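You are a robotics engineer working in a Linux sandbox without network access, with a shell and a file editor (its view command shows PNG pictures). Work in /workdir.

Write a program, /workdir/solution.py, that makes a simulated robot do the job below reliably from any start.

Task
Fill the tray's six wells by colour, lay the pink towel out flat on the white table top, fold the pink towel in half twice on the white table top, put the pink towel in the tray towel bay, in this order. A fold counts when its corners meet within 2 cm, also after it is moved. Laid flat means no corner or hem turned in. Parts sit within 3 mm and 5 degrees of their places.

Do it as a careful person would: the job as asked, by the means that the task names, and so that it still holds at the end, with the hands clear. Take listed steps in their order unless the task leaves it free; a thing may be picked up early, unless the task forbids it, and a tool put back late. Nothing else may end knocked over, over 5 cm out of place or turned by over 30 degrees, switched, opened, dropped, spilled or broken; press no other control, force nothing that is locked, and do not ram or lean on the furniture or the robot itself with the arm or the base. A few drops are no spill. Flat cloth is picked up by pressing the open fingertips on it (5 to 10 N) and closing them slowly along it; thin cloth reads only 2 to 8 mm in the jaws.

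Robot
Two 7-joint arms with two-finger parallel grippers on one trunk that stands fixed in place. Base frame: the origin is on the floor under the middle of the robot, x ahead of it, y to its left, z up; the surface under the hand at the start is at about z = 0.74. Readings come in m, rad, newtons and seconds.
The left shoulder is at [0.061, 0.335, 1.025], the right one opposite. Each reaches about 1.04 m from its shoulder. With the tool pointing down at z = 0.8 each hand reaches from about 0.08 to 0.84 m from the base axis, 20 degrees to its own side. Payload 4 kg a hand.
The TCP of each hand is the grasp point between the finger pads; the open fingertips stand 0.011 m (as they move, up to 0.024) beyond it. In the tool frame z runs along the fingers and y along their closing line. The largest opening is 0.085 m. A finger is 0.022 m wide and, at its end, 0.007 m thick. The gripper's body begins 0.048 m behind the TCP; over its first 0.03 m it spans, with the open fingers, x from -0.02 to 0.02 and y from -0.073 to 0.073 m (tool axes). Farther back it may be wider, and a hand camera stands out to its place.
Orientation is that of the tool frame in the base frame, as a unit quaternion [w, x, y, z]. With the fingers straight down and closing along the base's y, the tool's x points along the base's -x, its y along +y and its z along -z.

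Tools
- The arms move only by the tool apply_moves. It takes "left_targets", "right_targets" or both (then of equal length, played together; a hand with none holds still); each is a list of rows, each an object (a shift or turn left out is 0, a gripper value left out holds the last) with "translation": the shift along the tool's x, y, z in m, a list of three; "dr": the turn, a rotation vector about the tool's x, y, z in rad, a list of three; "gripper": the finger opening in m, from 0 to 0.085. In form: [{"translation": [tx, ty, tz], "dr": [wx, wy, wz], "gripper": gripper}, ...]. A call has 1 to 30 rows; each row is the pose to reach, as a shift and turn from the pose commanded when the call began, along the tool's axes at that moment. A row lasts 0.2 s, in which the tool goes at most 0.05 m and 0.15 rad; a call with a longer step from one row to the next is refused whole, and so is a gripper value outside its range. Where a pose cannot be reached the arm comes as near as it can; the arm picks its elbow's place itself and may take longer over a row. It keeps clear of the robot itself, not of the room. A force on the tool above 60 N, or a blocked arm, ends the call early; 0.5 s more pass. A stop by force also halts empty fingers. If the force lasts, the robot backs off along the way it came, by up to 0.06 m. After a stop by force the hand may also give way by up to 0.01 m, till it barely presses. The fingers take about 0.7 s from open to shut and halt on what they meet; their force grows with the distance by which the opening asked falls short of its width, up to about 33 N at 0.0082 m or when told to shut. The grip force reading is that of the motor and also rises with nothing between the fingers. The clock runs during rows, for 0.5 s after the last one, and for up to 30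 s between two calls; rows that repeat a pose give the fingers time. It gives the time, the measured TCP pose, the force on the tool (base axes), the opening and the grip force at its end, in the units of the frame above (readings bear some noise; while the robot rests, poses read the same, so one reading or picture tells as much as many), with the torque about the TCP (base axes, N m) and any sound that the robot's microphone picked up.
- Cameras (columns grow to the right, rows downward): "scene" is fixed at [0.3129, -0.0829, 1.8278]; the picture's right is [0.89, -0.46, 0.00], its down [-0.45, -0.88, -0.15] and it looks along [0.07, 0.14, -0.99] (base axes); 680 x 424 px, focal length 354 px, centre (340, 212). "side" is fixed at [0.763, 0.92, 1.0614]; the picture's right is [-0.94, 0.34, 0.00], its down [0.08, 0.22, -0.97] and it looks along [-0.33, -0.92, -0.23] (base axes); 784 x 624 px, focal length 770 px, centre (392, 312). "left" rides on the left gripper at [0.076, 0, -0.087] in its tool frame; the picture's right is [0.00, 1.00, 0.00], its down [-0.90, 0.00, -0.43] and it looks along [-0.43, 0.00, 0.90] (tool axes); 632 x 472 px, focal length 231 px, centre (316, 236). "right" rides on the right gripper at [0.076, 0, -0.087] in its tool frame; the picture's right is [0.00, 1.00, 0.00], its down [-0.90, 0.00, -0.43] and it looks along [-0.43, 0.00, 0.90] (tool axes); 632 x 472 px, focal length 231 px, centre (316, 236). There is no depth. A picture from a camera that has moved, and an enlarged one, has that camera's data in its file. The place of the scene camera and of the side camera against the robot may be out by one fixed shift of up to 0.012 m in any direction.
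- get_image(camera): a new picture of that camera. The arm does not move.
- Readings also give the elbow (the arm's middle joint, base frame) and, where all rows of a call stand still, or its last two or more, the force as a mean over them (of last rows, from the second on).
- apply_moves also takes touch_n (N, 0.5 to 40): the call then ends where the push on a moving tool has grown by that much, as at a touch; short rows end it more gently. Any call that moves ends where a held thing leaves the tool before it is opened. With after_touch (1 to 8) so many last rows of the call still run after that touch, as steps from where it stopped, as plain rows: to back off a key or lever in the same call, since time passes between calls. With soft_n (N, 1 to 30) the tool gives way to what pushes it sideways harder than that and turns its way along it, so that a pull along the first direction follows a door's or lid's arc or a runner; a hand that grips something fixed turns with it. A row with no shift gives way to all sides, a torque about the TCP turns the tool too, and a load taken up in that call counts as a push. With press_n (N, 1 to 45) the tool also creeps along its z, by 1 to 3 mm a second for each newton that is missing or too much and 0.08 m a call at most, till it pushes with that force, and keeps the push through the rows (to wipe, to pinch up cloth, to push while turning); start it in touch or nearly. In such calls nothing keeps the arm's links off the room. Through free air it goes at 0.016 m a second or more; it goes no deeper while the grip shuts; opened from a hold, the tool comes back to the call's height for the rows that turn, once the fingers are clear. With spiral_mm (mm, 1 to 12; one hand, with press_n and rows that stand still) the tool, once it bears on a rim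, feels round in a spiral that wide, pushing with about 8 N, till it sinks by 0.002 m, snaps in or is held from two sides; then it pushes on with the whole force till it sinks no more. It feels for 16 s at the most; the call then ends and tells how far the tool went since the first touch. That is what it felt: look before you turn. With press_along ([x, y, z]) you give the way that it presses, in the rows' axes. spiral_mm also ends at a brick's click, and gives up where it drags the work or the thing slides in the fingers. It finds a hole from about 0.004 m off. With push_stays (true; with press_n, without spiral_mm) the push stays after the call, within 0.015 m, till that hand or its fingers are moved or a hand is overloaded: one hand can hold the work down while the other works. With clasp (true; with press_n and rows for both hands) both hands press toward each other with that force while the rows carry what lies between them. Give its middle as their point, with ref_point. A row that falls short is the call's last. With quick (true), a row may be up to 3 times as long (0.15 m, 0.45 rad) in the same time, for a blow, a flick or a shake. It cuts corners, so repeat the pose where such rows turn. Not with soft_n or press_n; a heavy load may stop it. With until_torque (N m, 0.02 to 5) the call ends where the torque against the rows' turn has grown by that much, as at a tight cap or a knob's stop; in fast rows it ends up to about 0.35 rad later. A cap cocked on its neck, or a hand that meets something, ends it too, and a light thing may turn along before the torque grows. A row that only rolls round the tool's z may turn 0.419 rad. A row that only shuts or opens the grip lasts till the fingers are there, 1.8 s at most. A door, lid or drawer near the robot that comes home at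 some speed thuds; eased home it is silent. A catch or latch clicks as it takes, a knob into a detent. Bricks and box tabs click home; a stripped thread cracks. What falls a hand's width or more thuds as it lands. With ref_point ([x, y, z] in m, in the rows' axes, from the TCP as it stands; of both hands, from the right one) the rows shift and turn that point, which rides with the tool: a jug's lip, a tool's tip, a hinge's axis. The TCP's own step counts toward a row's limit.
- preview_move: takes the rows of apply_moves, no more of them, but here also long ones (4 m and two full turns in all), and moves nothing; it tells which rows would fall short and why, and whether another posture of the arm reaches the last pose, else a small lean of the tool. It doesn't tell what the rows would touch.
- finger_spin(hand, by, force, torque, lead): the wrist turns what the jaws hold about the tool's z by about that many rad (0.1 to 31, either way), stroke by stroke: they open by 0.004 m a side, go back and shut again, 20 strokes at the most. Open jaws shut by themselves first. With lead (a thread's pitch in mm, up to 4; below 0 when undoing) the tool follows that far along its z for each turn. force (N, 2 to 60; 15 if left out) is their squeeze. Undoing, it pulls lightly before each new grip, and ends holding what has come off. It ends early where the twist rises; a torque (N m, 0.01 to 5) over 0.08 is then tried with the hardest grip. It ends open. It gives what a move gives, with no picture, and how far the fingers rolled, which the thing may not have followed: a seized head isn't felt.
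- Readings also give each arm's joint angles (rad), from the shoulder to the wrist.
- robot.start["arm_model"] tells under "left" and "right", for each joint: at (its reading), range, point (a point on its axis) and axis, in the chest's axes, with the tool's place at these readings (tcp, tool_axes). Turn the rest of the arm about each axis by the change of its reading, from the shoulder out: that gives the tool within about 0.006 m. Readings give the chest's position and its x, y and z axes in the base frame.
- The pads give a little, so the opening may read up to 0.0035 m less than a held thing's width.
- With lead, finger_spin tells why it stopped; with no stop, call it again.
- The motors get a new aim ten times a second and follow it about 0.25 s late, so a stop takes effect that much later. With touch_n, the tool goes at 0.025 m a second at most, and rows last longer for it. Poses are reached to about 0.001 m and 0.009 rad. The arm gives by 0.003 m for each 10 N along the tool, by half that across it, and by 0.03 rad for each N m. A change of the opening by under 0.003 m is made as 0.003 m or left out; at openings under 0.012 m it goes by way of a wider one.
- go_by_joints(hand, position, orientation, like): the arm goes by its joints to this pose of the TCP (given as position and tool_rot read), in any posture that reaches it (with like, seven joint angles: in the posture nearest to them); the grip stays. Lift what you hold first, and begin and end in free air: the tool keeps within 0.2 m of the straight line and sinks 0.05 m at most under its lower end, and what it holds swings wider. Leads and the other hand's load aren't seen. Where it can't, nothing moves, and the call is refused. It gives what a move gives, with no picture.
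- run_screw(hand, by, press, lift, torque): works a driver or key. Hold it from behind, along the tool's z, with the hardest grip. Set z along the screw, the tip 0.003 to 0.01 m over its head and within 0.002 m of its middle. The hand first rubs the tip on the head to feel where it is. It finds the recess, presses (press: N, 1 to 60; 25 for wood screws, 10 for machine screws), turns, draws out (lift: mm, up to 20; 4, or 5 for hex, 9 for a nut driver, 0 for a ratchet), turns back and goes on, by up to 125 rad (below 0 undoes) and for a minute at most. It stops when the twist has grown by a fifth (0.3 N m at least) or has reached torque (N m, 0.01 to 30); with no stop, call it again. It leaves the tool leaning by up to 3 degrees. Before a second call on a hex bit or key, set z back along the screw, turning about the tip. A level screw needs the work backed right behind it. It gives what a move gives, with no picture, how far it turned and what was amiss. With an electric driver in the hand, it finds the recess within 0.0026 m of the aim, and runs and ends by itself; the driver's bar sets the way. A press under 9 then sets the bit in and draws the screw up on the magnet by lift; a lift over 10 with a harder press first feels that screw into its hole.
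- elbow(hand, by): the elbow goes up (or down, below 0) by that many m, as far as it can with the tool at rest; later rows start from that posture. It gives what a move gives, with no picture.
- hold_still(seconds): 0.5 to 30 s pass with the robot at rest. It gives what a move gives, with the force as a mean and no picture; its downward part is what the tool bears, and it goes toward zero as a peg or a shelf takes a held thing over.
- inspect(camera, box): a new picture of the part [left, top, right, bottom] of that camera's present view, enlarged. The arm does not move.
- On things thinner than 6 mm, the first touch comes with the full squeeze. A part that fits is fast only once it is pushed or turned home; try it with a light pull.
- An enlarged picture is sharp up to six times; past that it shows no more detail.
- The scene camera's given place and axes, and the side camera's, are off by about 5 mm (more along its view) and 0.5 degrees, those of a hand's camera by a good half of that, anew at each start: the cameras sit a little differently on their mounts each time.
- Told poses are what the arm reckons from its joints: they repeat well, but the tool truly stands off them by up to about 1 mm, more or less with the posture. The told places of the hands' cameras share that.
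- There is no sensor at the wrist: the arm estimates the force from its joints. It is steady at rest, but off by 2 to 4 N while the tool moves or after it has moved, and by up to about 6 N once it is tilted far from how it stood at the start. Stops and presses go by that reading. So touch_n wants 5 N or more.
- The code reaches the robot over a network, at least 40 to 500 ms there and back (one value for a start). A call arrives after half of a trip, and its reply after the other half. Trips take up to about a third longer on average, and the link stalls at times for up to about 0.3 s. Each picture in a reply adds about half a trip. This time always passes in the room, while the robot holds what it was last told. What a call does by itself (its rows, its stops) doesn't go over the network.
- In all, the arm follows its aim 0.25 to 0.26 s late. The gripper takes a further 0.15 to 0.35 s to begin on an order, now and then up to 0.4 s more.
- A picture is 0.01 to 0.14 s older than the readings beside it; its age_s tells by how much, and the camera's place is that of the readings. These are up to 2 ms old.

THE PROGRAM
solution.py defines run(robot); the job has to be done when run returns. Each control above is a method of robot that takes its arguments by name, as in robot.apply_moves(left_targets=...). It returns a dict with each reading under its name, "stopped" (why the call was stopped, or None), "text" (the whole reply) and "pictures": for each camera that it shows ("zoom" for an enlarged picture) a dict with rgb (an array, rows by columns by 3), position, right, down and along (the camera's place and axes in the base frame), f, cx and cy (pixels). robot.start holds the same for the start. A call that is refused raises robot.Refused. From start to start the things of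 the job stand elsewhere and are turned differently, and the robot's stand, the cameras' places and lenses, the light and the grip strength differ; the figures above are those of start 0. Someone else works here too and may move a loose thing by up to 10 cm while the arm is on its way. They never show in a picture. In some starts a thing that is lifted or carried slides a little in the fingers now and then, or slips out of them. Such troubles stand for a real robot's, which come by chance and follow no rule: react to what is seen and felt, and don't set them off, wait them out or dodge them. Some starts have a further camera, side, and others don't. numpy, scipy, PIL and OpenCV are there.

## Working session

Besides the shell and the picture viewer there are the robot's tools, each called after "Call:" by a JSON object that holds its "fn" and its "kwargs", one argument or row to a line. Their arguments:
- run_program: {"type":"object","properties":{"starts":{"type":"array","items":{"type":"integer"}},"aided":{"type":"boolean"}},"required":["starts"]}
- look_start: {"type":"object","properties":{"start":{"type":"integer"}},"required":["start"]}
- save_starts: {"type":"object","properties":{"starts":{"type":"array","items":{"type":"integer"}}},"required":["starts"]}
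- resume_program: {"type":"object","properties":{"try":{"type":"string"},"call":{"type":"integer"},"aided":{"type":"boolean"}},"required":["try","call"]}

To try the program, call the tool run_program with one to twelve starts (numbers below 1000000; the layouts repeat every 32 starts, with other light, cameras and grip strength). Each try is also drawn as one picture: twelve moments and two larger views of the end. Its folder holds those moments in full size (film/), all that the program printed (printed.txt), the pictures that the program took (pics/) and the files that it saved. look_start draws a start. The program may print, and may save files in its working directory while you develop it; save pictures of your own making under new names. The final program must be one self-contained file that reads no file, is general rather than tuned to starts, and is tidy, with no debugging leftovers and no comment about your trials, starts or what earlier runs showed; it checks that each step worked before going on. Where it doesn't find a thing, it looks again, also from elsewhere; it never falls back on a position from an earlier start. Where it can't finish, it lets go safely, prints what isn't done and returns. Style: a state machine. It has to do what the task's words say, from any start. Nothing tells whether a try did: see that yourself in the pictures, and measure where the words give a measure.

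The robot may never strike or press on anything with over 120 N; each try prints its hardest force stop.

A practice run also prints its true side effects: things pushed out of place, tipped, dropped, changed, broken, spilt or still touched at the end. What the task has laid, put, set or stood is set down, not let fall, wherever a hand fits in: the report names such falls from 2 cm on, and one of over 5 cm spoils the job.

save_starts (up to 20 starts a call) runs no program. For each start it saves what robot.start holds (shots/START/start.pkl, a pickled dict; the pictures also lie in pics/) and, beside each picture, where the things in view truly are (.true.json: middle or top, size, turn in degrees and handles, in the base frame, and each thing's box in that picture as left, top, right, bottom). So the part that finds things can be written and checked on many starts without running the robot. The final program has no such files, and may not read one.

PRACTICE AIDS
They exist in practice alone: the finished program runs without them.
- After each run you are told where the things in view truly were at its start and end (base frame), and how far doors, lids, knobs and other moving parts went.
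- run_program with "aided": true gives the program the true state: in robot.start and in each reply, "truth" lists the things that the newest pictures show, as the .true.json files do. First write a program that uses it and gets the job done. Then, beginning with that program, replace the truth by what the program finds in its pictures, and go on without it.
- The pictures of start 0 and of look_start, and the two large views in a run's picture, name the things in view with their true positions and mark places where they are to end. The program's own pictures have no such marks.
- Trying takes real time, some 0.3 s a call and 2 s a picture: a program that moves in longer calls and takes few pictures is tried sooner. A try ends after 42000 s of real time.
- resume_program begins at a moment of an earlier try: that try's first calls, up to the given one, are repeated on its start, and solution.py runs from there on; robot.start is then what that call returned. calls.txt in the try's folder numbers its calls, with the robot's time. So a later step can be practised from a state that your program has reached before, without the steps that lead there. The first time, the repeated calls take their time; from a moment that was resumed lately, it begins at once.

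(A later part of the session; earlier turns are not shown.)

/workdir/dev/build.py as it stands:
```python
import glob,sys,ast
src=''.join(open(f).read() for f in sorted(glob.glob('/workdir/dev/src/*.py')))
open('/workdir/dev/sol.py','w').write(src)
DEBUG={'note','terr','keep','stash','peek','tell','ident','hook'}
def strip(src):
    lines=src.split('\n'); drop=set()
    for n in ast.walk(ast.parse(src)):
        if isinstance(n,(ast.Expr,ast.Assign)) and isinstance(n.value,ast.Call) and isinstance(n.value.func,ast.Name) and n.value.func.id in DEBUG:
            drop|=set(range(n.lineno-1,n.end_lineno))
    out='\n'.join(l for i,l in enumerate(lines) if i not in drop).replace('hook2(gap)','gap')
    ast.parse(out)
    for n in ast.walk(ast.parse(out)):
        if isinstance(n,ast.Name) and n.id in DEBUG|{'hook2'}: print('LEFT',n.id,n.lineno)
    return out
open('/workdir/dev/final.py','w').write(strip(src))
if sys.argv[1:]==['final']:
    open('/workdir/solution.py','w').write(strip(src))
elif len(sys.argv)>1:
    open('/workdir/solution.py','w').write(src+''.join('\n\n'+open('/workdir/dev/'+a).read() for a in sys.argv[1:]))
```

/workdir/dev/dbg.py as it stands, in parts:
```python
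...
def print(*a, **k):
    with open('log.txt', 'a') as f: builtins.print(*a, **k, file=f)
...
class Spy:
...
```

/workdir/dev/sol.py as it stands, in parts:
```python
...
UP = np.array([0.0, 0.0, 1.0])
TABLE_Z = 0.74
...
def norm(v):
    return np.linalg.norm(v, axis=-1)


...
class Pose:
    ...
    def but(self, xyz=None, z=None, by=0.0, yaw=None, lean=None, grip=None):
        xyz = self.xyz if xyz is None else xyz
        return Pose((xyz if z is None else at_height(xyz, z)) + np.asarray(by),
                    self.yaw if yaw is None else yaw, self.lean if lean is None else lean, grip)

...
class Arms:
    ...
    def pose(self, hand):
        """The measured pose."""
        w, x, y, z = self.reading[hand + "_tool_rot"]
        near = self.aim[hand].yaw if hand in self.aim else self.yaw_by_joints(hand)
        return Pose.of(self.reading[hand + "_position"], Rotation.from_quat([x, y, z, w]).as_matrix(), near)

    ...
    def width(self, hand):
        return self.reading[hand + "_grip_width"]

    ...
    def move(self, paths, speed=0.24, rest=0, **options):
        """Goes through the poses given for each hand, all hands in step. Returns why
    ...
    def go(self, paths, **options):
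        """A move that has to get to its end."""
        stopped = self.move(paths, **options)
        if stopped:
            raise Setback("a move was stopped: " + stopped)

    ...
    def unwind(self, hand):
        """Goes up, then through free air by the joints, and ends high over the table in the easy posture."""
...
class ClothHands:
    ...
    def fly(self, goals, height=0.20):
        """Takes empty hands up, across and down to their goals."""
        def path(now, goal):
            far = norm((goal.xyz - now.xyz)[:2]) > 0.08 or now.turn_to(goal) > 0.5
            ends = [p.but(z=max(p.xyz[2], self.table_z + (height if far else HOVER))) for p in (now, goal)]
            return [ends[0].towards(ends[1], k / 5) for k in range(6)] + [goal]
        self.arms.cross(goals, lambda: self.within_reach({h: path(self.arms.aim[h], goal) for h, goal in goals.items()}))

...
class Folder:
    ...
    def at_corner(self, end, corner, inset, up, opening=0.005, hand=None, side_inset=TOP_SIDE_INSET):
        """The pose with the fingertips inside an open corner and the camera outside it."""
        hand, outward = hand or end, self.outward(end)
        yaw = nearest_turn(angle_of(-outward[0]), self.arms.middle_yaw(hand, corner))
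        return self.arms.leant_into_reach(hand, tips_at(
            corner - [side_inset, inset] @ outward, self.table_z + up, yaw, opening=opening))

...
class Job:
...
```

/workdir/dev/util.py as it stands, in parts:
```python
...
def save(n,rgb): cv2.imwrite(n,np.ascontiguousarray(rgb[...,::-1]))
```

```bash
cd /workdir && cat dev/src/70_fold.py | head -420
```

```text
# ------------------------------------------------------------------ folding and stowing the towel

CREASE_X = 0.45         # where the first fold's crease is set down
# In the second fold the inner layer goes round a smaller bend than the outer one and ends up
# further out. The first fold is laid askew, so that each end of the towel takes half of that.
FAN = 0.017
SKEW = 0.0095
PAIR_LIMIT = 0.0145     # for the two corners of an end, as they will lie after the second fold
CORNER_LIMIT = 0.018    # for any two corners that are to meet
LAYINGS = 6             # of the upper layer, in one first fold
CORNER_REACH, PACKET_REACH = 0.03, 0.035        # how far from its place a corner of the strip, or of the packet, is sought
SLANT_OUT, SLANT_UP, SLANT_TURN = 0.135, 0.163, 0.35    # the camera's pose for a look under the packet's upper layers
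# The jaws' readings: the most for one layer, the least for two, and the least for four that hang from them.
ONE_LAYER, TWO_LAYERS, FOUR_LAYERS = 0.0049, 0.0075, 0.0103

# The upper layer is pinched inside its long hem and its short one. It is peeled back and laid down
# again along ways that are given as: inside the long hem, and above the table.
TOP_INSET, TOP_SIDE_INSET = 0.004, 0.016
PEEL = ((0.10, 0.115), (0.15, 0.12), (0.18, 0.10))
LAY = ((0.15, 0.122), (0.11, 0.118), (0.075, 0.098), (0.047, 0.064), (0.031, 0.024))

# The strip's end is pinched inside its short hems and its long ones, and set down inside the other end's.
END_INSET, END_SIDE_INSET, END_OPENING, END_FORCE = 0.039, 0.050, 0.046, 7.5
END_LANDING, END_SIDE_LANDING = 0.069, 0.054
END_APEX = (0.100, 0.098)                       # along the strip, and above the table; so is the stroke
STROKE = ((0.13, 0.10), (0.13, 0.034), (0.10, 0.028), (0.053, 0.027), (0.028, 0.030), (0.012, 0.09))
STROKE_LANES = ((0.038, 0.11), (0.13, 0.075, 0.02))     # inside the long hems: a first round and a second

# The packet is taken by its short hems, inside the long ones, with the outer finger a gap outside it.
STACK_GAP, STACK_SIDE_INSET, STACK_OPENING, STACK_LEAN, STACK_FORCE = 0.009, 0.064, 0.073, 0.24, 16.0
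# Its ways up and down are given as: along the packet, above the floor, and the hand's lean.
LIFT = ((0.035, 0.05, 0.25), (0.08, 0.11, 0.25), (0.13, 0.19, 0.25), (0.13, 0.225, 0.25))
STOW = ((0.105, 0.22, 0.9), (0.105, 0.19, 0.9), (0.110, 0.135, 0.9), (0.122, 0.108, 0.9), (0.100, 0.078, 0.9),
        (0.076, 0.052, 0.9), (0.060, 0.036, 0.7), (0.050, 0.031, 0.3))
STOW_MIDDLE = (0.073, 0.009)    # where its middle then lands: along the way, and beside it


def arc(start, end, apex, shares):
    """Places on half an ellipse from one place up and over to another."""
    shares = np.asarray(shares)[:, None]
    return start + (end - start) * (1 - np.cos(shares * math.pi)) / 2 + UP * apex * np.sin(shares * math.pi)


class Folder:
    """The states that fold the towel and put it in the bay. The first fold makes a strip that
    runs along to_left and is open towards to_far."""

    def __init__(self, cloth, wells):
        self.cloth, self.arms, self.eyes, self.wells = cloth, cloth.arms, cloth.eyes, wells
        self.table_z = cloth.table_z
        self.to_left = self.to_far = None
        self.under = self.over = None   # the corners of the strip's layers, by side
        self.inset = None               # of the pinch on the upper layer, by side
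        self.layings = self.end_pinches = self.thin_holds = self.refusals = 0
        self.strokes = []
        self.stack = None               # the packet's corners: the lower two, the top one, and others that show
        self.stowed = False

    def take_bearings(self, corners):
        self.to_left = unit(corners[1] - corners[0] + corners[2] - corners[3])
        self.to_far = -left_of(self.to_left)

    def set_cameras(self):
        """Both cameras look at a corner of the flat towel from the same place; the right one is set to agree."""
        cloth, seen = self.cloth, {}
        corners = cloth.latest.oblong()[0]
        self.take_bearings(corners)
        ident(corners)
        for other, hand in (HANDS[::-1], HANDS):
            cloth.fly({other: cloth.aside(other)})
            cloth.fly({hand: self.at_corner("left", corners[1], 0.045, 0.082, hand=hand).but(grip=PINCH_OPENING)})
            seen[hand] = self.corners_near("left", corners[1], 1, hand=hand)
        if all(len(found) == 1 for found in seen.values()) and norm(seen["right"][0] - seen["left"][0]) < 0.01:
            note('right camera', (seen["right"][0] - seen["left"][0]) * 1000)
            self.eyes.mount["right"][:3] -= at_height(seen["right"][0] - seen["left"][0], 0.0) @ self.eyes.whole["right"].told_axes
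        cloth.fly({"right": cloth.aside("right")})
        return "first fold"

    def first_fold(self):
        """Both hands lift the towel by its middle line and draw it down onto the table, crease first."""
        cloth, arms, place = self.cloth, self.arms, self.cloth.place
        corners = cloth.latest.oblong()[0]
        spots = {"left": corners[1:3].mean(0) - 0.04 * self.to_left, "right": corners[::3].mean(0) + 0.04 * self.to_left}
        yaws = {h: nearest_turn(closing_yaw(self.to_far), arms.middle_yaw(h, spots[h]), math.pi) for h in HANDS}
        cloth.pinch({h: arms.leant_into_reach(h, tips_at(spots[h], self.table_z + LAYER, yaws[h], opening=PINCH_OPENING))
                     for h in HANDS})
        half = norm(spots["left"] - spots["right"]) / 2

        def over(back, up, lean=0.5):
            return {h: tips_at((CREASE_X + back, place[1] + side * half), self.table_z + up,
                               yaws[h] - angle_of(self.to_far), lean * FORWARD) for h, side in SIDES.items()}
        lift = [{h: tips_at(spots[h], self.table_z + up, yaws[h]) for h in HANDS} for up in (0.10, 0.18)]
        arms.go(cloth.within_reach(together([*lift, *turning(lift[-1], over(0.17, 0.18), 4)])), rest=4)
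        cloth.check_hold(HANDS)
        arms.go(cloth.within_reach(together(
            [over(*at) for at in ((0.16, 0.14), (0.09, 0.10), (0.06, 0.085), (0.02, 0.05), (0.0, 0.028))])), speed=0.12)
        arms.go({h: arms.aim[h].but(grip=0.026, by=UP * 0.004) for h in HANDS})
        arms.go(cloth.within_reach(together([self.withdrawn(HANDS, 0.03), over(-0.03, 0.14, 0.3)])))
        cloth.towel_at = np.array([CREASE_X + 0.07, place[1]])
        return "check first fold"

    def withdrawn(self, hands, distance):
        return {h: self.arms.aim[h].but(by=-distance * self.arms.aim[h].rot[:, 2]) for h in hands}

    def check_first(self):
        """Sees that the towel is a strip."""
        cloth = self.cloth
        relief = cloth.relief()
        corners, bulge, dent = relief.oblong()
        sides = norm(np.roll(corners, -1, 0) - corners)
        note('strip?', sides * 1000, bulge * 1000, dent * 1000, [relief.share_above(k * LAYER) for k in (1.5, 3, 4, 5)])
        if np.abs(sides - TOWEL_SIDE / np.array([1, 2, 1, 2])).max() > 0.04 or max(bulge, dent) > 0.025:
            raise Setback("the first fold has gone wrong")
        self.take_bearings(corners)
        self.under, self.over = None, {"left": corners[1], "right": corners[0]}
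        self.inset = dict.fromkeys(HANDS, TOP_INSET)
        self.layings = self.end_pinches = 0
        return "compare corners"

    def outward(self, end):
        """The ways that the two hems face at the open corner of an end."""
        return np.array([SIDES[end] * self.to_left, self.to_far])

    def at_corner(self, end, corner, inset, up, opening=0.005, hand=None, side_inset=TOP_SIDE_INSET):
        """The pose with the fingertips inside an open corner and the camera outside it."""
        hand, outward = hand or end, self.outward(end)
        yaw = nearest_turn(angle_of(-outward[0]), self.arms.middle_yaw(hand, corner))
        return self.arms.leant_into_reach(hand, tips_at(
            corner - [side_inset, inset] @ outward, self.table_z + up, yaw, opening=opening))

    def watching(self, end, corner):
        return self.at_corner(end, corner, 0.045, 0.082)

    def corner_view(self, hand, guess, z, reach):
        span = np.outer([-reach - 0.02, reach], [1, 1])
        return self.eyes.close_up(self.eyes.look(hand), hand, at_height(guess + span, z))

    def corners_near(self, end, guess, layers, hand=None):
        """The corners that show near a place, that of the uppermost layer first. A lone one must not be tucked in."""
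        hand, outward, z = hand or end, self.outward(end), self.table_z + layers * LAYER
        view = self.corner_view(hand, guess, z, CORNER_REACH)
        found = layer_corners(view, guess, outward, z, CORNER_REACH)
        found = [xy for xy in found if layers > 1 or is_square(view, xy, outward, z)]
        found = hook(end, view, guess, outward, layers, CORNER_REACH, found)
        return found

    def top_corner(self, end, guess, hand=None):
        """The corner of the strip's upper layer. One that is known to be the lower layer's is the last choice."""
        found = self.corners_near(end, guess, 2, hand=hand)
        if not found:
            raise Setback("a corner of the towel is not where it should be")
        return min(found, key=lambda xy: self.under is not None and norm(xy - self.under[end]) < 0.004)

    def pair_offsets(self):
        """From the lower layer's corner to the upper one's at each end, as they will lie after the second fold."""
        left, right = (self.outward(h) @ (self.over[h] - self.under[h]) for h in HANDS)
        return left + [FAN, 0.0], right

    def mark_top_hem(self, right, left, layers):
        """Tells the spreader by which hem, from a corner to the left, it can undo the folds."""
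        inset = [CORNER_INSET, HEM_INSET]
        self.cloth.top_hem = (Spot(right - inset @ self.outward("right"), -self.to_far, True, layers * LAYER),
                              Spot(left - inset @ self.outward("left"), -self.to_far, layers == 2, layers * LAYER))

    def compare_corners(self):
        self.cloth.fly({h: self.watching(h, self.over[h]).but(grip=PINCH_OPENING) for h in HANDS})
        self.over = {h: self.top_corner(h, self.over[h]) for h in HANDS}
        if self.under:
            note('pairs', np.array(self.pair_offsets()) * 1000)
            if norm(self.pair_offsets()).max() < PAIR_LIMIT and norm(self.over["left"] - self.under["left"]) < FAN:
                return "second fold"
        if self.layings >= LAYINGS:
            self.mark_top_hem(self.over["right"], self.over["left"], 2)
            raise Setback("the first fold's corners do not meet")
        return "match corners"

    def match_corners(self):
        """Both hands lift the upper layer's corners, see the lower ones, and lay them on these."""
        cloth, arms = self.cloth, self.arms
        self.layings += 1
        self.under = None
        cloth.nip({h: self.at_corner(h, self.over[h], self.inset[h], 2 * LAYER, PINCH_OPENING) for h in HANDS})
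        tell('pinched1')
        amiss = {h: (arms.width(h) < EMPTY_JAWS) - (arms.width(h) > ONE_LAYER) for h in HANDS}
        if any(amiss.values()):
            self.inset = {h: self.inset[h] + 0.004 * amiss[h] for h in HANDS}
            cloth.let_go(HANDS, 0.05)
            return "compare corners"
        low, half_way = ({h: self.at_corner(h, self.over[h], self.inset[h] + 0.005, up) for h in HANDS} for up in (0.018, 0.04))
        arms.go({h: [half_way[h], self.watching(h, self.over[h])] for h in HANDS}, speed=0.15, rest=1)
        cloth.check_hold(HANDS)
        bared = {h: self.corners_near(h, self.over[h] + 0.005 * self.to_far, 1) for h in HANDS}
        if not all(bared.values()):     # a hand has lifted both layers
            self.inset = {h: self.inset[h] - 0.004 * (not bared[h]) for h in HANDS}
            arms.go(together([half_way, low]), speed=0.1)
            cloth.let_go(HANDS, 0.05)
            return "compare corners"
        under = {h: bared[h][0] for h in HANDS}
        span = norm(self.over["left"] - self.over["right"])
        self.to_left = unit(under["left"] - under["right"])
        self.to_far = -left_of(self.to_left)
        middle = (under["left"] + under["right"]) / 2 - SKEW * self.to_left
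        along = unit(TOWEL_SIDE * self.to_left + 2 * SKEW * self.to_far)
        goals = {h: middle + side * span / 2 * along for h, side in SIDES.items()}
        arms.go({h: [self.at_corner(h, goals[h], *at) for at in PEEL] for h in HANDS}, speed=0.15)
        arms.go({h: [self.at_corner(h, goals[h], *at) for at in LAY] for h in HANDS}, speed=0.1)
        cloth.check_hold(HANDS)
        note('laying', goals)
        tell('held1')
        arms.go({h: arms.aim[h].but(grip=0.05) for h in HANDS})
        arms.go(cloth.within_reach(together([self.withdrawn(HANDS, 0.05)])))
        self.under, self.over = under, goals
        return "compare corners"

    def along_strip(self, xyz, lean=0.0):
        """The pose of the right hand with its fingertips at a place and its jaws closing along the strip."""
        yaw = nearest_turn(closing_yaw(self.to_left), self.arms.middle_yaw("right", self.over["left"]), math.pi)
        return self.arms.leant_into_reach("right", tips_at(xyz, xyz[2], yaw, lean * self.to_left))

    def second_fold(self):
        """The right hand turns the left end over onto the right end."""
        cloth, arms, tips = self.cloth, self.arms, self.along_strip
        left, right = ((self.under[h] + self.over[h]) / 2 for h in HANDS)
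        to_left = self.to_left = unit(left - right)
        to_far = self.to_far = -left_of(to_left)
        low = at_height(left - END_INSET * to_left - END_SIDE_INSET * to_far, self.table_z + 2 * LAYER)
        top = at_height(low[:2] - END_APEX[0] * to_left, self.table_z + END_APEX[1])
        cloth.fly({"left": cloth.aside("left"), "right": tips(top).but(grip=END_OPENING)})
        patch = cloth.cover_round("right", right, PATCH)[0]
        cloth.nip({"right": arms.leant_into_reach("right", tips_at(low, low[2], tips(low).yaw, opening=END_OPENING))},
                  END_OPENING, END_FORCE)
        tell('pinched2')
        self.end_pinches += 1
        if arms.width("right") < TWO_LAYERS - 0.001 * (self.end_pinches > 1):
            cloth.let_go(["right"], END_OPENING)
            self.under, self.over = None, {h: xy + 0.01 * to_left for h, xy in self.over.items()}
            return "compare corners"
        rise = arc(low, at_height(2 * top - low, low[2]), top[2] - low[2], np.arange(1, 7) / 12)
        arms.go({"right": [tips(xyz) for xyz in rise]}, speed=0.2, rest=1)
        cloth.check_hold(["right"])
        moved = 0.02 * to_left + cloth.displacement("right", patch, right + 0.02 * to_left, 0.03)
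        self.stack = np.array([self.under["right"], self.over["right"]]) + moved
        tell('top2')
        end = at_height(right + moved + END_LANDING * to_left - END_SIDE_LANDING * to_far, self.table_z + 0.035)
        fall = arc(at_height(2 * top - end, end[2]), end, top[2] - end[2], np.arange(7, 13) / 12)
        arms.go({"right": [tips(xyz, 0.96 * min(1.0, k / 5)) for k, xyz in enumerate(fall, 1)]}, speed=0.2)
        cloth.check_hold(["right"])
        tell('held2')
        arms.go({"right": arms.aim["right"].but(by=UP * 0.004, grip=0.030)})
        arms.go({"right": [self.withdrawn(["right"], 0.05)["right"], tips(at_height(end[:2] - 0.05 * to_left, self.table_z + 0.12))]})
        tell('open2')
        cloth.towel_at = right + moved + 0.075 * (to_left - to_far)
        self.strokes = list(STROKE_LANES)
        return "stroke"

    def stroke(self):
        """The closed fingertips push the end, which the pinch has left turned back, over into its place."""
        self.cloth.fly({"left": self.cloth.aside("left")})
        for lane in self.strokes.pop(0):
            path = [self.along_strip(at_height(self.stack.mean(0) + along * self.to_left - lane * self.to_far, self.table_z + up))
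                    for along, up in STROKE]
            self.cloth.fly({"right": path[0].but(grip=0.0)}, height=0.12)
            self.arms.go({"right": path[1:]}, speed=0.09)
            tell('end2')
        return "check second fold"

    @staticmethod
    def is_packet(relief, slack=0.0):
        """Whether the towel is a square of half its side."""
        outline, bulge, dent = relief.oblong()
        sides = norm(np.roll(outline, -1, 0) - outline)
        note('packet?', sides * 1000, bulge * 1000, dent * 1000, np.array([relief.share_above(k * LAYER) for k in (5, 6, 7, 8)]))
        return np.abs(sides - (TOWEL_SIDE / 2 + LAYER)).max() < 0.02 + slack and max(bulge, dent) < 0.018

    def packet_corners(self, hand, guess, floor=0.0):
        """The corners that show at the packet's open end, the top layer's first. The next layer's always
        stands out under it; where it doesn't, one of the two is turned back, and there are none."""
        other, outward, z = HANDS[hand == "left"], self.outward("right"), self.table_z + floor + 3 * LAYER
        self.cloth.fly({other: self.cloth.aside(other)})
        pose = self.at_corner("right", guess, 0.0, 0.082 + floor, hand=hand, side_inset=0.070)
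        self.cloth.fly({hand: pose.but(grip=PINCH_OPENING)})
        view = self.corner_view(hand, guess, z, PACKET_REACH)
        found = layer_corners(view, guess, outward, z, PACKET_REACH)
        found = hook("right", view, guess, outward, 3 + floor / LAYER, PACKET_REACH, found)
        if len(found) < 2:
            return []
        found += outline_corners(view, guess, outward, z, PACKET_REACH + 0.005)
        covered = self.covered_corners(hand, found, floor)
        return found + covered if covered else []

    def covered_corners(self, hand, seen, floor):
        """The corners that show from outside the long hems, under those seen from above. The view is
        slant, so that a high corner seems further in than it is."""
        outward, z, corner = self.outward("right"), self.table_z + floor, np.mean(seen, 0)
        pose = Pose(at_height(corner + SLANT_OUT * self.to_far, z + SLANT_UP), self.arms.aim[hand].yaw + SLANT_TURN)
        self.cloth.fly({hand: self.arms.leant_into_reach(hand, pose.but(by=-pose.rot @ CAMERA_AT, grip=FULL_OPEN))}, height=0.11)
        box = corner + np.array(list(itertools.product((-0.055, 0.03), repeat=2))) @ outward
        view = self.eyes.close_up(self.eyes.look(hand), hand, at_height(box, z), margin=0)
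        stash('slant', views=[view], guess=corner, outward=outward, floor=floor, seen=seen, n=0)
        known = np.array(seen) @ outward.T
        low, high = [-np.inf, known[:, 1].min()], [known[:, 0].max(), np.inf]
        return [np.clip(outward @ xy, low, high) @ outward
                for xy in hem_ends(view, corner + 0.01 * self.to_left, outward, z, PACKET_REACH)]

    def corners_meet(self, corners):
        """Corners that seem closer together than the fan allows are not all of them. The limit
        leaves room for the cameras' error, and a little less of it after each refusal."""
        gap = norm(np.array(corners)[:, None] - corners).max()
        note('packet corners', ((np.array(corners) - corners[0]) @ self.outward("right").T * 1000).round().tolist(), 'EST', gap * 1000)
        meet = 0.008 < gap < CORNER_LIMIT + 0.00015 * min(self.refusals, 8)
        self.refusals += not meet
        return meet

    def check_second(self):
        """Sees that the towel is a square packet and that its four corners meet. The lower two are known
        from before they were covered."""
        relief = self.cloth.relief()
        neat = self.is_packet(relief) and relief.share_above(7 * LAYER) < 0.025
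        seen = self.packet_corners("right", self.stack[:2].mean(0)) if neat else []
        if not seen:
            if self.strokes:
                return "stroke"
            raise Setback("the second fold has gone wrong")
        self.stack = np.vstack([self.stack[:2], seen])
        if not self.corners_meet(self.stack):
            self.mark_top_hem(self.stack[2], self.stack[2] + 0.14 * self.to_left, 4)
            raise Setback("the second fold's corners do not meet")
        return "stow"

    def sight_tray(self):
        self.cloth.fly({"right": self.cloth.aside("right")})
        self.wells.sight_tray()
        return self.wells.tray

    def take_packet(self, hem):
        """The right hand sets one finger on the table before the four hems and the other on the packet,
        and closes. Returns its yaw."""
        cloth, arms = self.cloth, self.arms
        outline = cloth.latest.outline - hem
        lane = outline[np.abs(outline @ self.to_far) < 0.015]
        outermost = (np.vstack([self.stack - hem, lane]) @ self.to_left).min()
        note('outermost', (lane @ self.to_left).min() * 1000, ((self.stack - hem) @ self.to_left).min() * 1000)
        middle = hem + (outermost - STACK_GAP + STACK_OPENING / 2) * self.to_left
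        yaw = nearest_turn(closing_yaw(self.to_left), arms.middle_yaw("right", (hem + self.wells.tray.top[:2]) / 2), math.pi)
        pose = tips_at(middle, self.table_z + 2 * LAYER, yaw, STACK_LEAN * self.to_left, STACK_OPENING)
        cloth.fly({"left": cloth.aside("left")})
        cloth.nip({"right": arms.leant_into_reach("right", pose)}, STACK_OPENING, STACK_FORCE)
        tell('pinched3')
        cloth.check_hold(["right"])
        return yaw

    def stow(self):
        """Lifts the packet by its hems and draws it down into the bay, rolled end first."""
        cloth, arms, tray = self.cloth, self.arms, self.sight_tray()
        turn = nearest_turn(angle_of(tray.rot[:2, 1]) - angle_of(self.to_left), 0)
        along, middle = heading(angle_of(self.to_left) + turn), tray.place([0.0, BAY_SHIFT])[:2]
        end = middle - STOW_MIDDLE @ np.array([along, left_of(along)])
        hem = self.stack[:4].mean(0) - STACK_SIDE_INSET * self.to_far
        yaw = self.take_packet(hem)
        lift = [tips_at(hem + on * self.to_left, self.table_z + up, yaw, lean * self.to_left) for on, up, lean in LIFT]
        lay = [tips_at(end + on * along, self.table_z + TRAY_FLOOR + up, yaw + turn, lean * along) for on, up, lean in STOW]
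        arms.go(cloth.within_reach({"right": lift + [lift[-1].towards(lay[0], k / 4) for k in range(1, 5)]}), speed=0.18, rest=2)
        tell('carried')
        note('carried', arms.width("right"))
        if arms.width("right") < FOUR_LAYERS - 0.0005 * self.thin_holds:
            self.thin_holds += 1
            raise Setback("the jaws do not hold all four layers")
        arms.go(cloth.within_reach({"right": lay[1:]}), speed=0.1)
        tell('held3')
        arms.go({"right": arms.aim["right"].but(by=at_height(-0.010 * along, 0.006), grip=FULL_OPEN)})
        arms.go(cloth.within_reach({"right": [self.withdrawn(["right"], 0.04)["right"], arms.aim["right"].but(by=UP * 0.10)]}))
        tell('stowed')
        cloth.towel_at = middle
        return "check bay"

    def check_bay(self):
        """Sees that the packet lies inside the bay, and that its corners still meet."""
        self.stowed = False
        tray = self.sight_tray()
        relief = self.cloth.relief()
        note('in bay', (np.abs(tray.local(relief.outline) - [0.0, BAY_SHIFT]).max(0)) * 1000, (tray.local(relief.middle) - [0.0, BAY_SHIFT]) * 1000)
        if not self.is_packet(relief, 0.005) or not tray.in_bay(relief.outline, 0.006).all():
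            raise Setback("the towel does not lie neatly in the bay")
        outline = relief.oblong()[0]
        self.take_bearings(outline)
        seen = self.packet_corners("left", outline[0] - 0.005 * (self.to_far - self.to_left), TRAY_FLOOR)
        if not seen:
            raise Setback("a corner of the towel is turned back")
        if not self.corners_meet(seen):
            raise Setback("the towel's corners no longer meet")
        self.stowed = True
        return "check all"
```

```bash
cd /workdir && md5sum solution.py dev/solution_b107.py && ls runs | tail -16 && diff -r dev/src dev/src_ctx18 && echo same && sed -n 1,175p dev/src/60_spread.py
```

```text
35a9714d0e8cc75f5dd9142aab339c57  solution.py
35a9714d0e8cc75f5dd9142aab339c57  dev/solution_b107.py
106_start138
106_start139
107_start140
107_start141
107_start142
107_start143
107_start144
107_start145
107_start146
107_start147
107_start148
107_start149
107_start150
107_start151
108_start140
109_start140
same


# ------------------------------------------------------------------ handling cloth

PINCH_OPENING = 0.040
PINCH_FORCE = 6.5
HOVER = 0.06
EMPTY_JAWS = 0.0015
PATCH = 0.03                                # half the side of a piece of outline that is followed
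BEST_WORK_PLACE = np.array([0.49, -0.03])   # where both hands reach all of the towel
FORWARD = np.array([1.0, 0.0])
ALMOST_FLAT = 0.094                         # the least area that such a towel covers
TAUT_HEM = 0.272                            # between two hands that hold it by its corners


def tips_at(xy, z, yaw, lean=(0.0, 0.0), opening=0.005):
    """The pose with the fingertips at a place."""
    pose = Pose(at_height(xy, z), yaw, lean)
    return pose.but(by=-pose.rot[:, 2] * tip_length(opening))


def closing_yaw(direction):
    """A yaw at which the jaws close along a level direction."""
    return angle_of(direction) - math.pi / 2


def hand_points(pose):
    """Points on the hand's boxes, for keeping the other hand off them."""
    shares = np.array(list(itertools.product((0, 1), (0, 1), (0, 0.33, 0.67, 1))))
    boxes = hand_boxes(PINCH_OPENING)
    return pose.xyz + (boxes[:, :1] + shares * (boxes[:, 1:] - boxes[:, :1])).reshape(-1, 3) @ pose.rot.T


def together(steps):
    return {h: [step[h] for step in steps] for h in steps[0]}


def turning(start, end, count=6):
    """Steps from one pair of poses to another in which the hands come no nearer or farther on the way."""
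    first, last = ((poses["left"].xyz - poses["right"].xyz)[:2] for poses in (start, end))
    steps = []
    for share in np.linspace(0, 1, count + 1)[1:]:
        step = {h: start[h].towards(end[h], share) for h in HANDS}
        middle = (step["left"].xyz + step["right"].xyz) / 2
        angle = angle_of(first) + share * nearest_turn(angle_of(last) - angle_of(first), 0)
        half = at_height(heading(angle) * ((1 - share) * norm(first) + share * norm(last)) / 2, 0.0)
        steps.append({h: step[h].but(xyz=middle + side * half) for h, side in zip(HANDS, (1, -1))})
    return steps


class ClothHands:
    """Pinching, holding and letting go of cloth, and looking at it."""

    def __init__(self, arms, eyes):
        self.arms, self.eyes = arms, eyes
        self.table_z = eyes.table_z
        self.place = None           # the middle of the free room on the table
        self.towel_at = None
        self.latest = None          # the latest relief
        self.top_hem = None         # two spots on the uppermost hem of a fold that has to be undone

    def within_reach(self, paths):
        return {h: [self.arms.leant_into_reach(h, pose) for pose in path] for h, path in paths.items()}

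    def fly(self, goals, height=0.20):
        """Takes empty hands up, across and down to their goals."""
        def path(now, goal):
            far = norm((goal.xyz - now.xyz)[:2]) > 0.08 or now.turn_to(goal) > 0.5
            ends = [p.but(z=max(p.xyz[2], self.table_z + (height if far else HOVER))) for p in (now, goal)]
            return [ends[0].towards(ends[1], k / 5) for k in range(6)] + [goal]
        self.arms.cross(goals, lambda: self.within_reach({h: path(self.arms.aim[h], goal) for h, goal in goals.items()}))

    def aside(self, hand):
        """The pose of a hand that is out of the way."""
        xy = (0.36, 0.56 if hand == "left" else -0.66)
        yaw = np.clip(self.arms.aim[hand].yaw, *(self.arms.middle_yaw(hand, xy) + np.array([-1.9, 1.9])))
        return Pose(at_height(xy, self.table_z + 0.32), yaw)

    # -- looking

    def towel_bounds(self, view):
        """The corners of a box round the towel, if a view shows it."""
        places = grid((0.12, -0.85), (1.1, 0.7), 0.005)
        patch = largest_patch(plan_map([view], "pink", places, self.table_z + 2 * LAYER) > 0.5)
        return (places[patch].min(0), places[patch].max(0)) if patch.sum() > 200 else None

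    def find_towel(self):
        """Looks where the towel was last seen, then over the whole table. Returns a box round it."""
        known = [] if self.towel_at is None else [self.towel_at]
        for xy in known + [np.array(xy) for xy in ((0.62, 0.2), (0.5, -0.15), (0.45, 0.4))]:
            for _ in range(3):
                self.fly({"left": self.eyes.facing(xy, 0.44)[0], "right": self.aside("right")})
                bounds = self.towel_bounds(self.eyes.look("left"))
                if bounds is None:
                    break
                self.towel_at = np.mean(bounds, 0)
                if norm(self.towel_at - xy) < 0.08:
                    return bounds
                xy = self.towel_at
        raise Setback("the towel is not in sight")

    def relief(self):
        """Measures the towel in three enlarged pictures from different places."""
        low, high = self.find_towel()
        low, high = low - 0.025, high + 0.025
        box = at_height(list(itertools.product(*zip(low, high))), self.table_z + LAYER)
        distance = np.clip(1.15 * (high - low).max(), 0.28, 0.44)
        views = []
        for pose in self.eyes.facing(self.towel_at, distance, 0.15 * heading(np.radians([0, 120, 240]))):
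            self.arms.go({"left": pose})
            views.append(self.eyes.close_up(self.eyes.look("left"), "left", box, margin=0))
        self.latest = Relief(views, low, high, self.table_z)
        keep(self.latest, low, high)
        return self.latest

    # -- choosing poses

    def leanings(self, hand, spot, yaw, z):
        """The reachable poses with the open fingertips round a spot, each with what its lean costs."""
        options = []
        for roll, pitch in itertools.product((0, 0.17, -0.17, 0.35, -0.35, 0.5, -0.5), (0, 0.12, 0.24)):
            pose = tips_at(spot.xy, z, yaw, roll * left_of(spot.inward) + pitch * spot.inward, PINCH_OPENING)
            if self.arms.reaches(hand, pose) and self.arms.reaches(hand, pose.but(by=UP * HOVER)):
                options.append((abs(roll) + 3 * abs(pitch), pose))
        return options

    def apart(self, left, right):
        """Whether the hands, and the arms as seen from above, are clear of each other."""
        arms = [np.linspace(self.arms.shoulder[h], p.xyz - WRIST_TO_TCP * p.rot[:, 2], 12)[:, :2]
                for h, p in zip(HANDS, (left, right))]
        return (norm(arms[0][:, None] - arms[1]).min() > 0.17
                and left.clearance(PINCH_OPENING, hand_points(right)).min() > 0.02
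                and right.clearance(PINCH_OPENING, hand_points(left)).min() > 0.02)

    def side_by_side(self, spots, yaws, z):
        """The cost and the poses of the least leaning way to have both hands at their spots."""
        options = itertools.product(*(self.leanings(h, spots[h], yaws[h], z) for h in HANDS))
        for (a, left), (b, right) in sorted(options, key=lambda o: o[0][0] ** 2 + o[1][0] ** 2)[:120]:
            if self.apart(left, right):
                return a + b, {"left": left, "right": right}
        return math.inf, None

    # -- pinching

    def cover_round(self, hand, xy, half):
        """Maps of where a hand's camera sees cloth round a place, and of where it sees at all."""
        places = at_height(grid(xy - half, xy + half, CELL), self.table_z + LAYER)
        view = self.eyes.close_up(self.eyes.look(hand), hand, places[::10, ::10])
        pixels = view.project(places)
        return view.sample(view.mask("pink"), pixels), view.sees(pixels).astype(np.float32)

    def displacement(self, hand, patch, xy, reach):
        """How far from its place a hand's camera sees the piece of outline that a map of the cloth shows."""
        shown, seen = self.cover_round(hand, xy, PATCH + reach)
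        misses = (cv2.matchTemplate(seen - shown, patch, cv2.TM_CCORR) + cv2.matchTemplate(shown, 1 - patch, cv2.TM_CCORR)
                  + 0.1 * cv2.matchTemplate(1 - seen, np.ones_like(patch), cv2.TM_CCORR)) / patch.size
        offset = np.array(np.unravel_index(misses.argmin(), misses.shape)) * CELL - reach
        note('displacement', hand, offset * 1000, misses.min(), seen.mean())
        if misses.min() > 0.1 or np.abs(offset).max() > reach - 2 * CELL:
            raise Setback("the towel is not where it was")
        return offset

    def nip(self, poses, opening=PINCH_OPENING, force=PINCH_FORCE):
        """Presses the open fingertips on the cloth and closes them along it. Returns the hands that are empty."""
        arms = self.arms
        self.fly({h: pose.but(by=UP * HOVER, grip=opening) for h, pose in poses.items()})
        arms.go({h: pose.but(by=UP * 0.008) for h, pose in poses.items()}, speed=0.15, rest=2)
        idle = {h: np.clip(arms.reading[h + "_force"][2], -1, 3) for h in poses}
        press = force + float(np.mean(list(idle.values())))
        for _ in range(4):
            arms.go({h: arms.aim[h].but() for h in poses}, rest=4, press_n=press)
            if all(arms.reading[h + "_force"][2] - idle[h] > force / 2 for h in poses):
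                break
        arms.go({h: arms.aim[h].but(grip=0.0) for h in poses}, press_n=press)
        note('pinched', {h: arms.width(h) for h in poses}, idle)
```

```bash
cd /workdir/dev && cat > e90.py <<'EOF'
def show(tag):
    a = JOB.arms; p = a.pose('left')
    builtins.print(tag, p.xyz, round(p.yaw, 2), p.lean, 'j', a.reading['left_joint angles'], 'elbow', a.reading['left_elbow'], 'w', a.width('left'))
def run(robot):
    global JOB, ROBOT
    ROBOT = Spy(robot)
    JOB = Job(ROBOT)
    a = JOB.arms
    a.opening['left'] = 0.029
    show('start')
    try:
        a.unwind('left'); show('unwound')
    except Setback as s:
        builtins.print(s); show('refused')
        builtins.print(a.move({'left': a.aim['left'].but(z=TABLE_Z + 0.30, lean=(0.0, 0.0))})); show('levelled')
        try:
            a.unwind('left'); show('unwound')
        except Setback as s:
            builtins.print(s); show('refused')
EOF
python3 build.py dbg.py e90.py
```

```text
(no output)
```

Call:
{"fn": "resume_program", "kwargs": {
  "try": "107_start140",
  "call": 94
}}

```text
start 140: the program ran to its end; ended at 200 s after 2 calls; force stops 0; side effects: facial gel is still touched; picture: runs/110_start140/film.png
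truly, at the start (base frame, m): green mask cup middle [0.505, 0.393, 0.763], turned -90.0 degrees; orange scrub pot middle [0.569, 0.311, 0.765], turned -40.0 degrees; blue toner flask middle [0.569, 0.08, 0.783], turned 176.0 degrees; black charcoal tub middle [0.46, -0.049, 0.766], turned 107.0 degrees; red balm stick middle [0.501, 0.251, 0.771], turned 82.0 degrees; purple face roller middle [0.665, 0.413, 0.796], turned -84.0 degrees; pink towel middle [0.728, 0.18, 0.759], its own corners [[0.739, 0.187, 0.743], [0.842, 0.149, 0.748], [0.622, 0.072, 0.743], [0.695, 0.309, 0.743]], 37% lying open; white table top top [0.558, -0.256, 0.74], turned 90.0 degrees; tray towel bay top [0.34, 0.225, 0.745], turned 90.0 degrees; facial tray middle [0.34, 0.269, 0.752], turned -90.0 degrees; roller holder middle [0.598, 0.393, 0.753], turned -90.0 degrees
truly, at the end (base frame, m): green mask cup middle [0.505, 0.393, 0.763], turned -90.0 degrees; orange scrub pot middle [0.569, 0.311, 0.765], turned -40.0 degrees; blue toner flask middle [0.569, 0.08, 0.783], turned 176.0 degrees; black charcoal tub middle [0.455, 0.351, 1.015], turned 16.0 degrees; red balm stick middle [0.501, 0.251, 0.771], turned 82.0 degrees; purple face roller middle [0.665, 0.413, 0.796], turned -84.0 degrees; pink towel middle [0.728, 0.18, 0.759], its own corners [[0.739, 0.187, 0.743], [0.842, 0.149, 0.748], [0.622, 0.072, 0.743], [0.695, 0.309, 0.743]], 37% lying open; white table top top [0.558, -0.256, 0.74], turned 90.0 degrees; tray towel bay top [0.34, 0.225, 0.745], turned 90.0 degrees; facial tray middle [0.34, 0.269, 0.752], turned -90.0 degrees; roller holder middle [0.598, 0.393, 0.753], turned -90.0 degrees; folded grey t-shirt middle [0.412, -0.79, 0.769], turned -89.0 degrees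; folded grey t-shirt middle [0.429, -0.785, 0.749], turned -91.0 degrees
start [ 0.4466 -0.0285  0.8116] -3.85 [ 0.5901 -0.5076] j [0.175, 0.948, -0.86, 2.295, 2.506, 0.918, -2.251] elbow [0.395, 0.279, 1.274] w 0.0325
unwound [0.4501 0.35   1.0399] -3.08 [-0.0041  0.0039] j [-0.255, 0.227, -0.255, 1.628, 0.063, 1.297, -0.068] elbow [0.1488, 0.3588, 1.4351] w 0.0325
```

```bash
cd /workdir && cp dev/solution_b107.py solution.py && md5sum solution.py
```

```text
35a9714d0e8cc75f5dd9142aab339c57  solution.py
```

```bash
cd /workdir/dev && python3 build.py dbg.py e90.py
```

```text
(no output)
```

Call:
{"fn": "resume_program", "kwargs": {
  "try": "107_start140",
  "call": 95
}}

```text
start 140: the program ran to its end; ended at 201 s after 2 calls; force stops 0; side effects: none; picture: runs/111_start140/film.png
truly, at the start (base frame, m): green mask cup middle [0.505, 0.393, 0.763], turned -90.0 degrees; orange scrub pot middle [0.569, 0.311, 0.765], turned -40.0 degrees; blue toner flask middle [0.569, 0.08, 0.783], turned 176.0 degrees; black charcoal tub middle [0.46, -0.049, 0.766], turned 107.0 degrees; red balm stick middle [0.501, 0.251, 0.771], turned 82.0 degrees; purple face roller middle [0.665, 0.413, 0.796], turned -84.0 degrees; pink towel middle [0.728, 0.18, 0.759], its own corners [[0.739, 0.187, 0.743], [0.842, 0.149, 0.748], [0.622, 0.072, 0.743], [0.695, 0.309, 0.743]], 37% lying open; white table top top [0.558, -0.256, 0.74], turned 90.0 degrees; tray towel bay top [0.34, 0.225, 0.745], turned 90.0 degrees; facial tray middle [0.34, 0.269, 0.752], turned -90.0 degrees; roller holder middle [0.598, 0.393, 0.753], turned -90.0 degrees
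truly, at the end (base frame, m): green mask cup middle [0.505, 0.393, 0.763], turned -90.0 degrees; orange scrub pot middle [0.569, 0.311, 0.765], turned -40.0 degrees; blue toner flask middle [0.569, 0.08, 0.783], turned 176.0 degrees; black charcoal tub middle [0.447, -0.029, 0.757], turned 50.0 degrees; red balm stick middle [0.501, 0.251, 0.771], turned 82.0 degrees; purple face roller middle [0.665, 0.413, 0.796], turned -84.0 degrees; pink towel middle [0.728, 0.18, 0.759], its own corners [[0.739, 0.187, 0.743], [0.842, 0.149, 0.748], [0.622, 0.072, 0.743], [0.695, 0.309, 0.743]], 37% lying open; white table top top [0.558, -0.256, 0.74], turned 90.0 degrees; tray towel bay top [0.34, 0.225, 0.745], turned 90.0 degrees; facial tray middle [0.34, 0.269, 0.752], turned -90.0 degrees; roller holder middle [0.598, 0.393, 0.753], turned -90.0 degrees; folded grey t-shirt middle [0.412, -0.79, 0.769], turned -89.0 degrees; folded grey t-shirt middle [0.429, -0.785, 0.749], turned -91.0 degrees
start [ 0.4471 -0.0281  0.9303] -3.72 [ 0.5919 -0.5308] j [0.049, 0.564, -0.963, 2.231, 2.154, 0.548, -2.168] elbow [0.281, 0.327, 1.383] w 0.0291
unwound [0.4502 0.3501 1.0399] -3.08 [0.0039 0.0021] j [-0.271, 0.223, -0.272, 1.634, 0.063, 1.29, -0.072] elbow [0.1468, 0.3598, 1.4351] w 0.0291
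```

```bash
cd /workdir && cp dev/solution_b107.py solution.py && tail -42 runs/107_start148/calls.txt | tr '\n' ';'; ls runs/107_start148/pics | sort -n | grep png | tail -16 | tr '\n' ' '
```

```text
532 836.5 s apply_moves;533 841.7 s apply_moves;534 845.0 s apply_moves;535 845.1 s get_image;536 847.4 s apply_moves;537 847.4 s get_image;538 850.5 s apply_moves;539 850.5 s get_image;540 854.8 s apply_moves;541 854.8 s get_image;542 858.0 s apply_moves;543 858.1 s get_image;544 859.5 s apply_moves;545 859.6 s get_image;546 859.7 s inspect;547 860.8 s apply_moves;548 860.9 s get_image;549 861.0 s inspect;550 862.9 s apply_moves;551 863.0 s get_image;552 863.1 s inspect;553 865.3 s apply_moves;554 869.6 s apply_moves;555 869.7 s get_image;556 869.8 s inspect;557 872.5 s apply_moves;558 872.6 s get_image;559 872.7 s inspect;560 874.7 s apply_moves;561 878.3 s apply_moves;562 878.4 s get_image;563 881.9 s apply_moves;564 881.9 s get_image;565 882.0 s inspect;566 885.0 s apply_moves;567 885.1 s get_image;568 885.2 s inspect;569 888.3 s apply_moves;570 888.3 s get_image;571 888.4 s inspect;572 893.0 s apply_moves;573 895.0 s apply_moves;600_zoom.png 602_left.png 603_zoom.png 605_left.png 606_zoom.png 609_left.png 610_zoom.png 612_left.png 613_zoom.png 617_left.png 619_left.png 620_zoom.png 622_left.png 623_zoom.png 625_left.png 626_zoom.png 
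```

```bash
cd /workdir && cat > /tmp/sheet.py <<'EOF'
import glob,re,json,numpy as np
from PIL import Image, ImageDraw
W,H=474,354
sheet=Image.new('RGB',(W*4,H*3))
for i,s in enumerate([140,141,148,149,150,151,142,143,144,145,146,147]):
    z=sorted(glob.glob(f'runs/107_start{s}/pics/*_zoom.png'),key=lambda f:int(re.findall(r'(\d+)_zoom',f)[0]))
    f=z[-4]
    im=Image.open(f).convert('RGB').resize((W,H))
    ImageDraw.Draw(im).text((5,5),str(s),fill=(255,255,0))
    sheet.paste(im,(W*(i%4),H*(i//4)))
sheet.save('/tmp/slant107.png')
EOF
python3 /tmp/sheet.py
```

```text
(no output)
```

View /tmp/slant107.png

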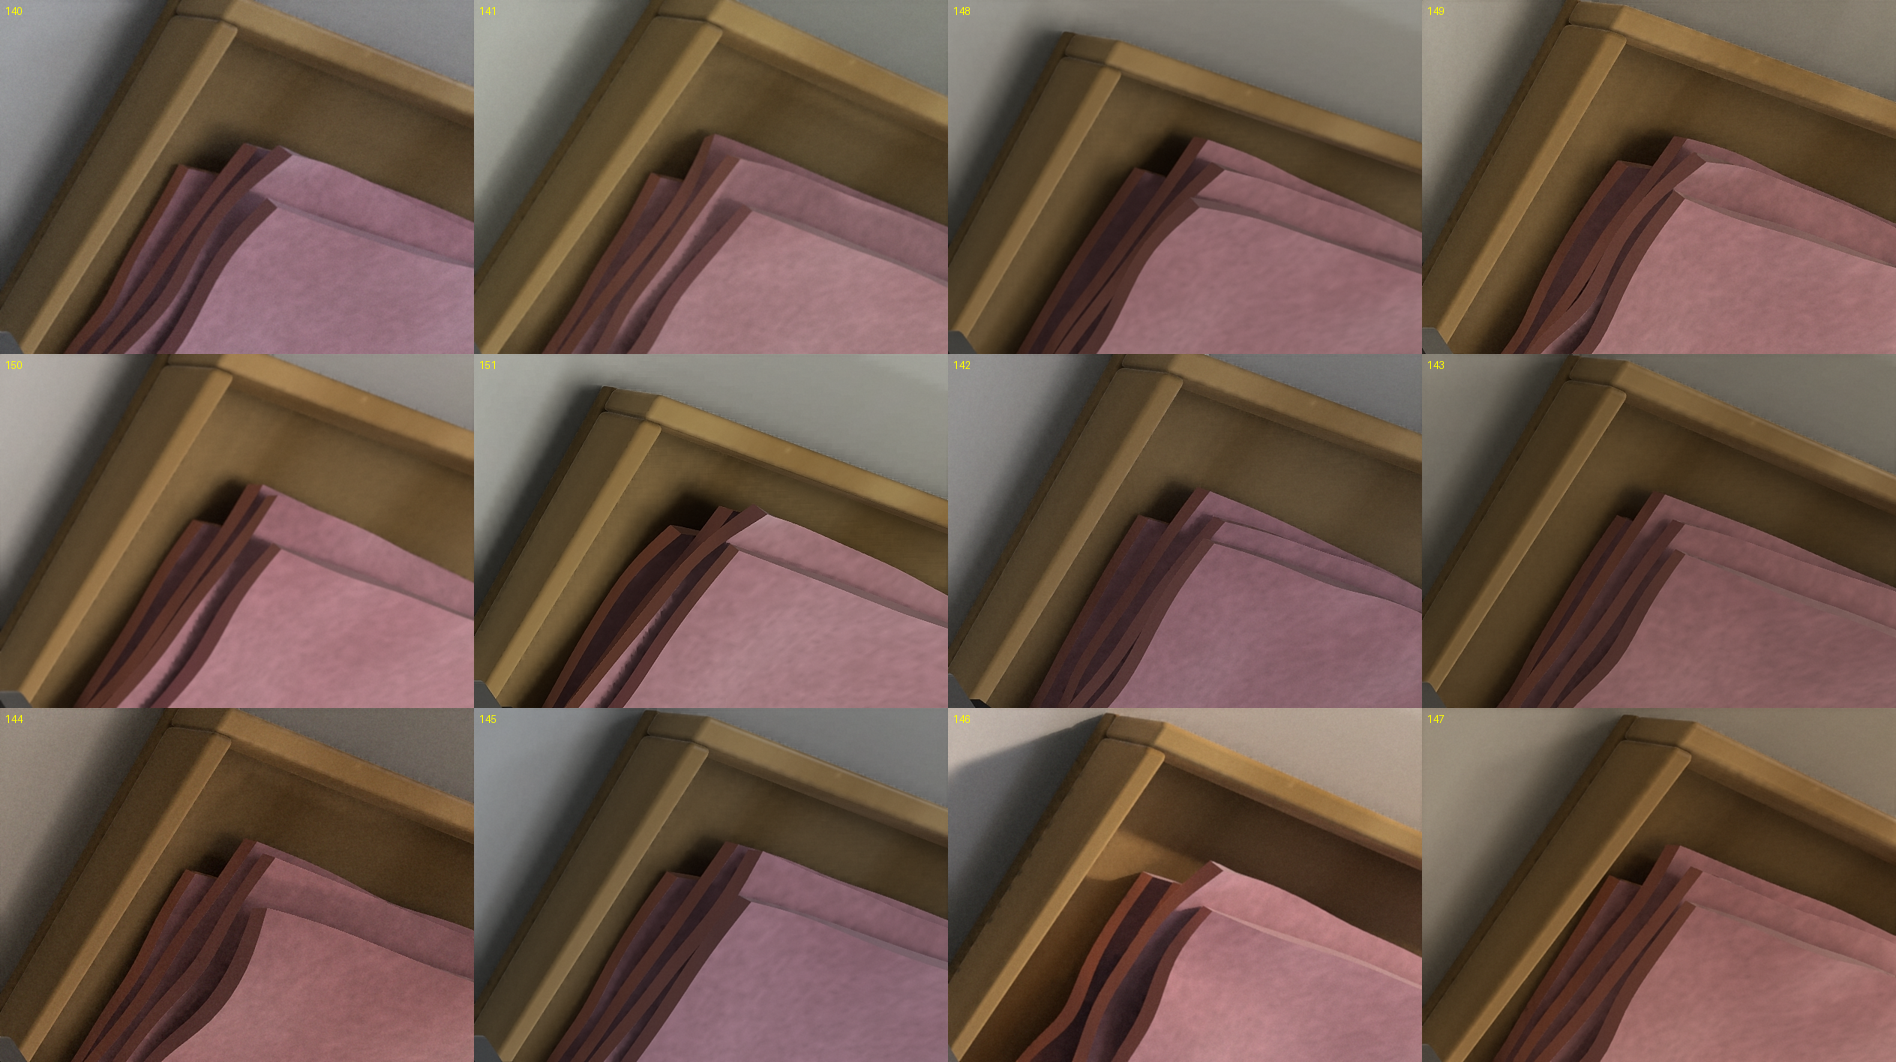

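```bash
cd /workdir/dev && cat > e91.py <<'EOF'
def corners(tag):
    ROBOT.get_image(camera='scene')
    c = np.array(ROBOT.truth['pink towel']['own_corners'])
    d = c[:, None] - c
    builtins.print(tag, (c * 1000).round(1).tolist(), '2D %.1f 3D %.1f' % (norm(d[..., :2]).max() * 1e3, norm(d).max() * 1e3), 'F', JOB.arms.reading['left_force'], 'z', JOB.arms.reading['left_position'][2])
    return c
def run(robot):
    global JOB, ROBOT
    ROBOT = Spy(robot)
    JOB = Job(ROBOT)
    a, cloth, f = JOB.arms, JOB.cloth, JOB.folder
    f.to_left, f.to_far = np.array([0.0, 1.0]), np.array([1.0, 0.0])
    c = corners('start')
    for inset, side, force in ((0.004, 0.004, 10), (0.022, 0.022, 12), (0.0, -0.006, 20)):
        top = c[c[:, 2].argmax()][:2]
        over = f.at_corner('right', top, inset, 0.045, hand='left', side_inset=side)
        cloth.fly({'left': over.but(grip=0.0)}, height=0.16)
        builtins.print(a.move({'left': over.but(by=-UP * 0.04)}, touch_n=force))
        corners('pressed')
        a.go({'left': over.but(by=UP * 0.03)}, speed=0.1, rest=3)
        c = corners('after')
EOF
python3 build.py dbg.py e91.py
```

```text
(no output)
```

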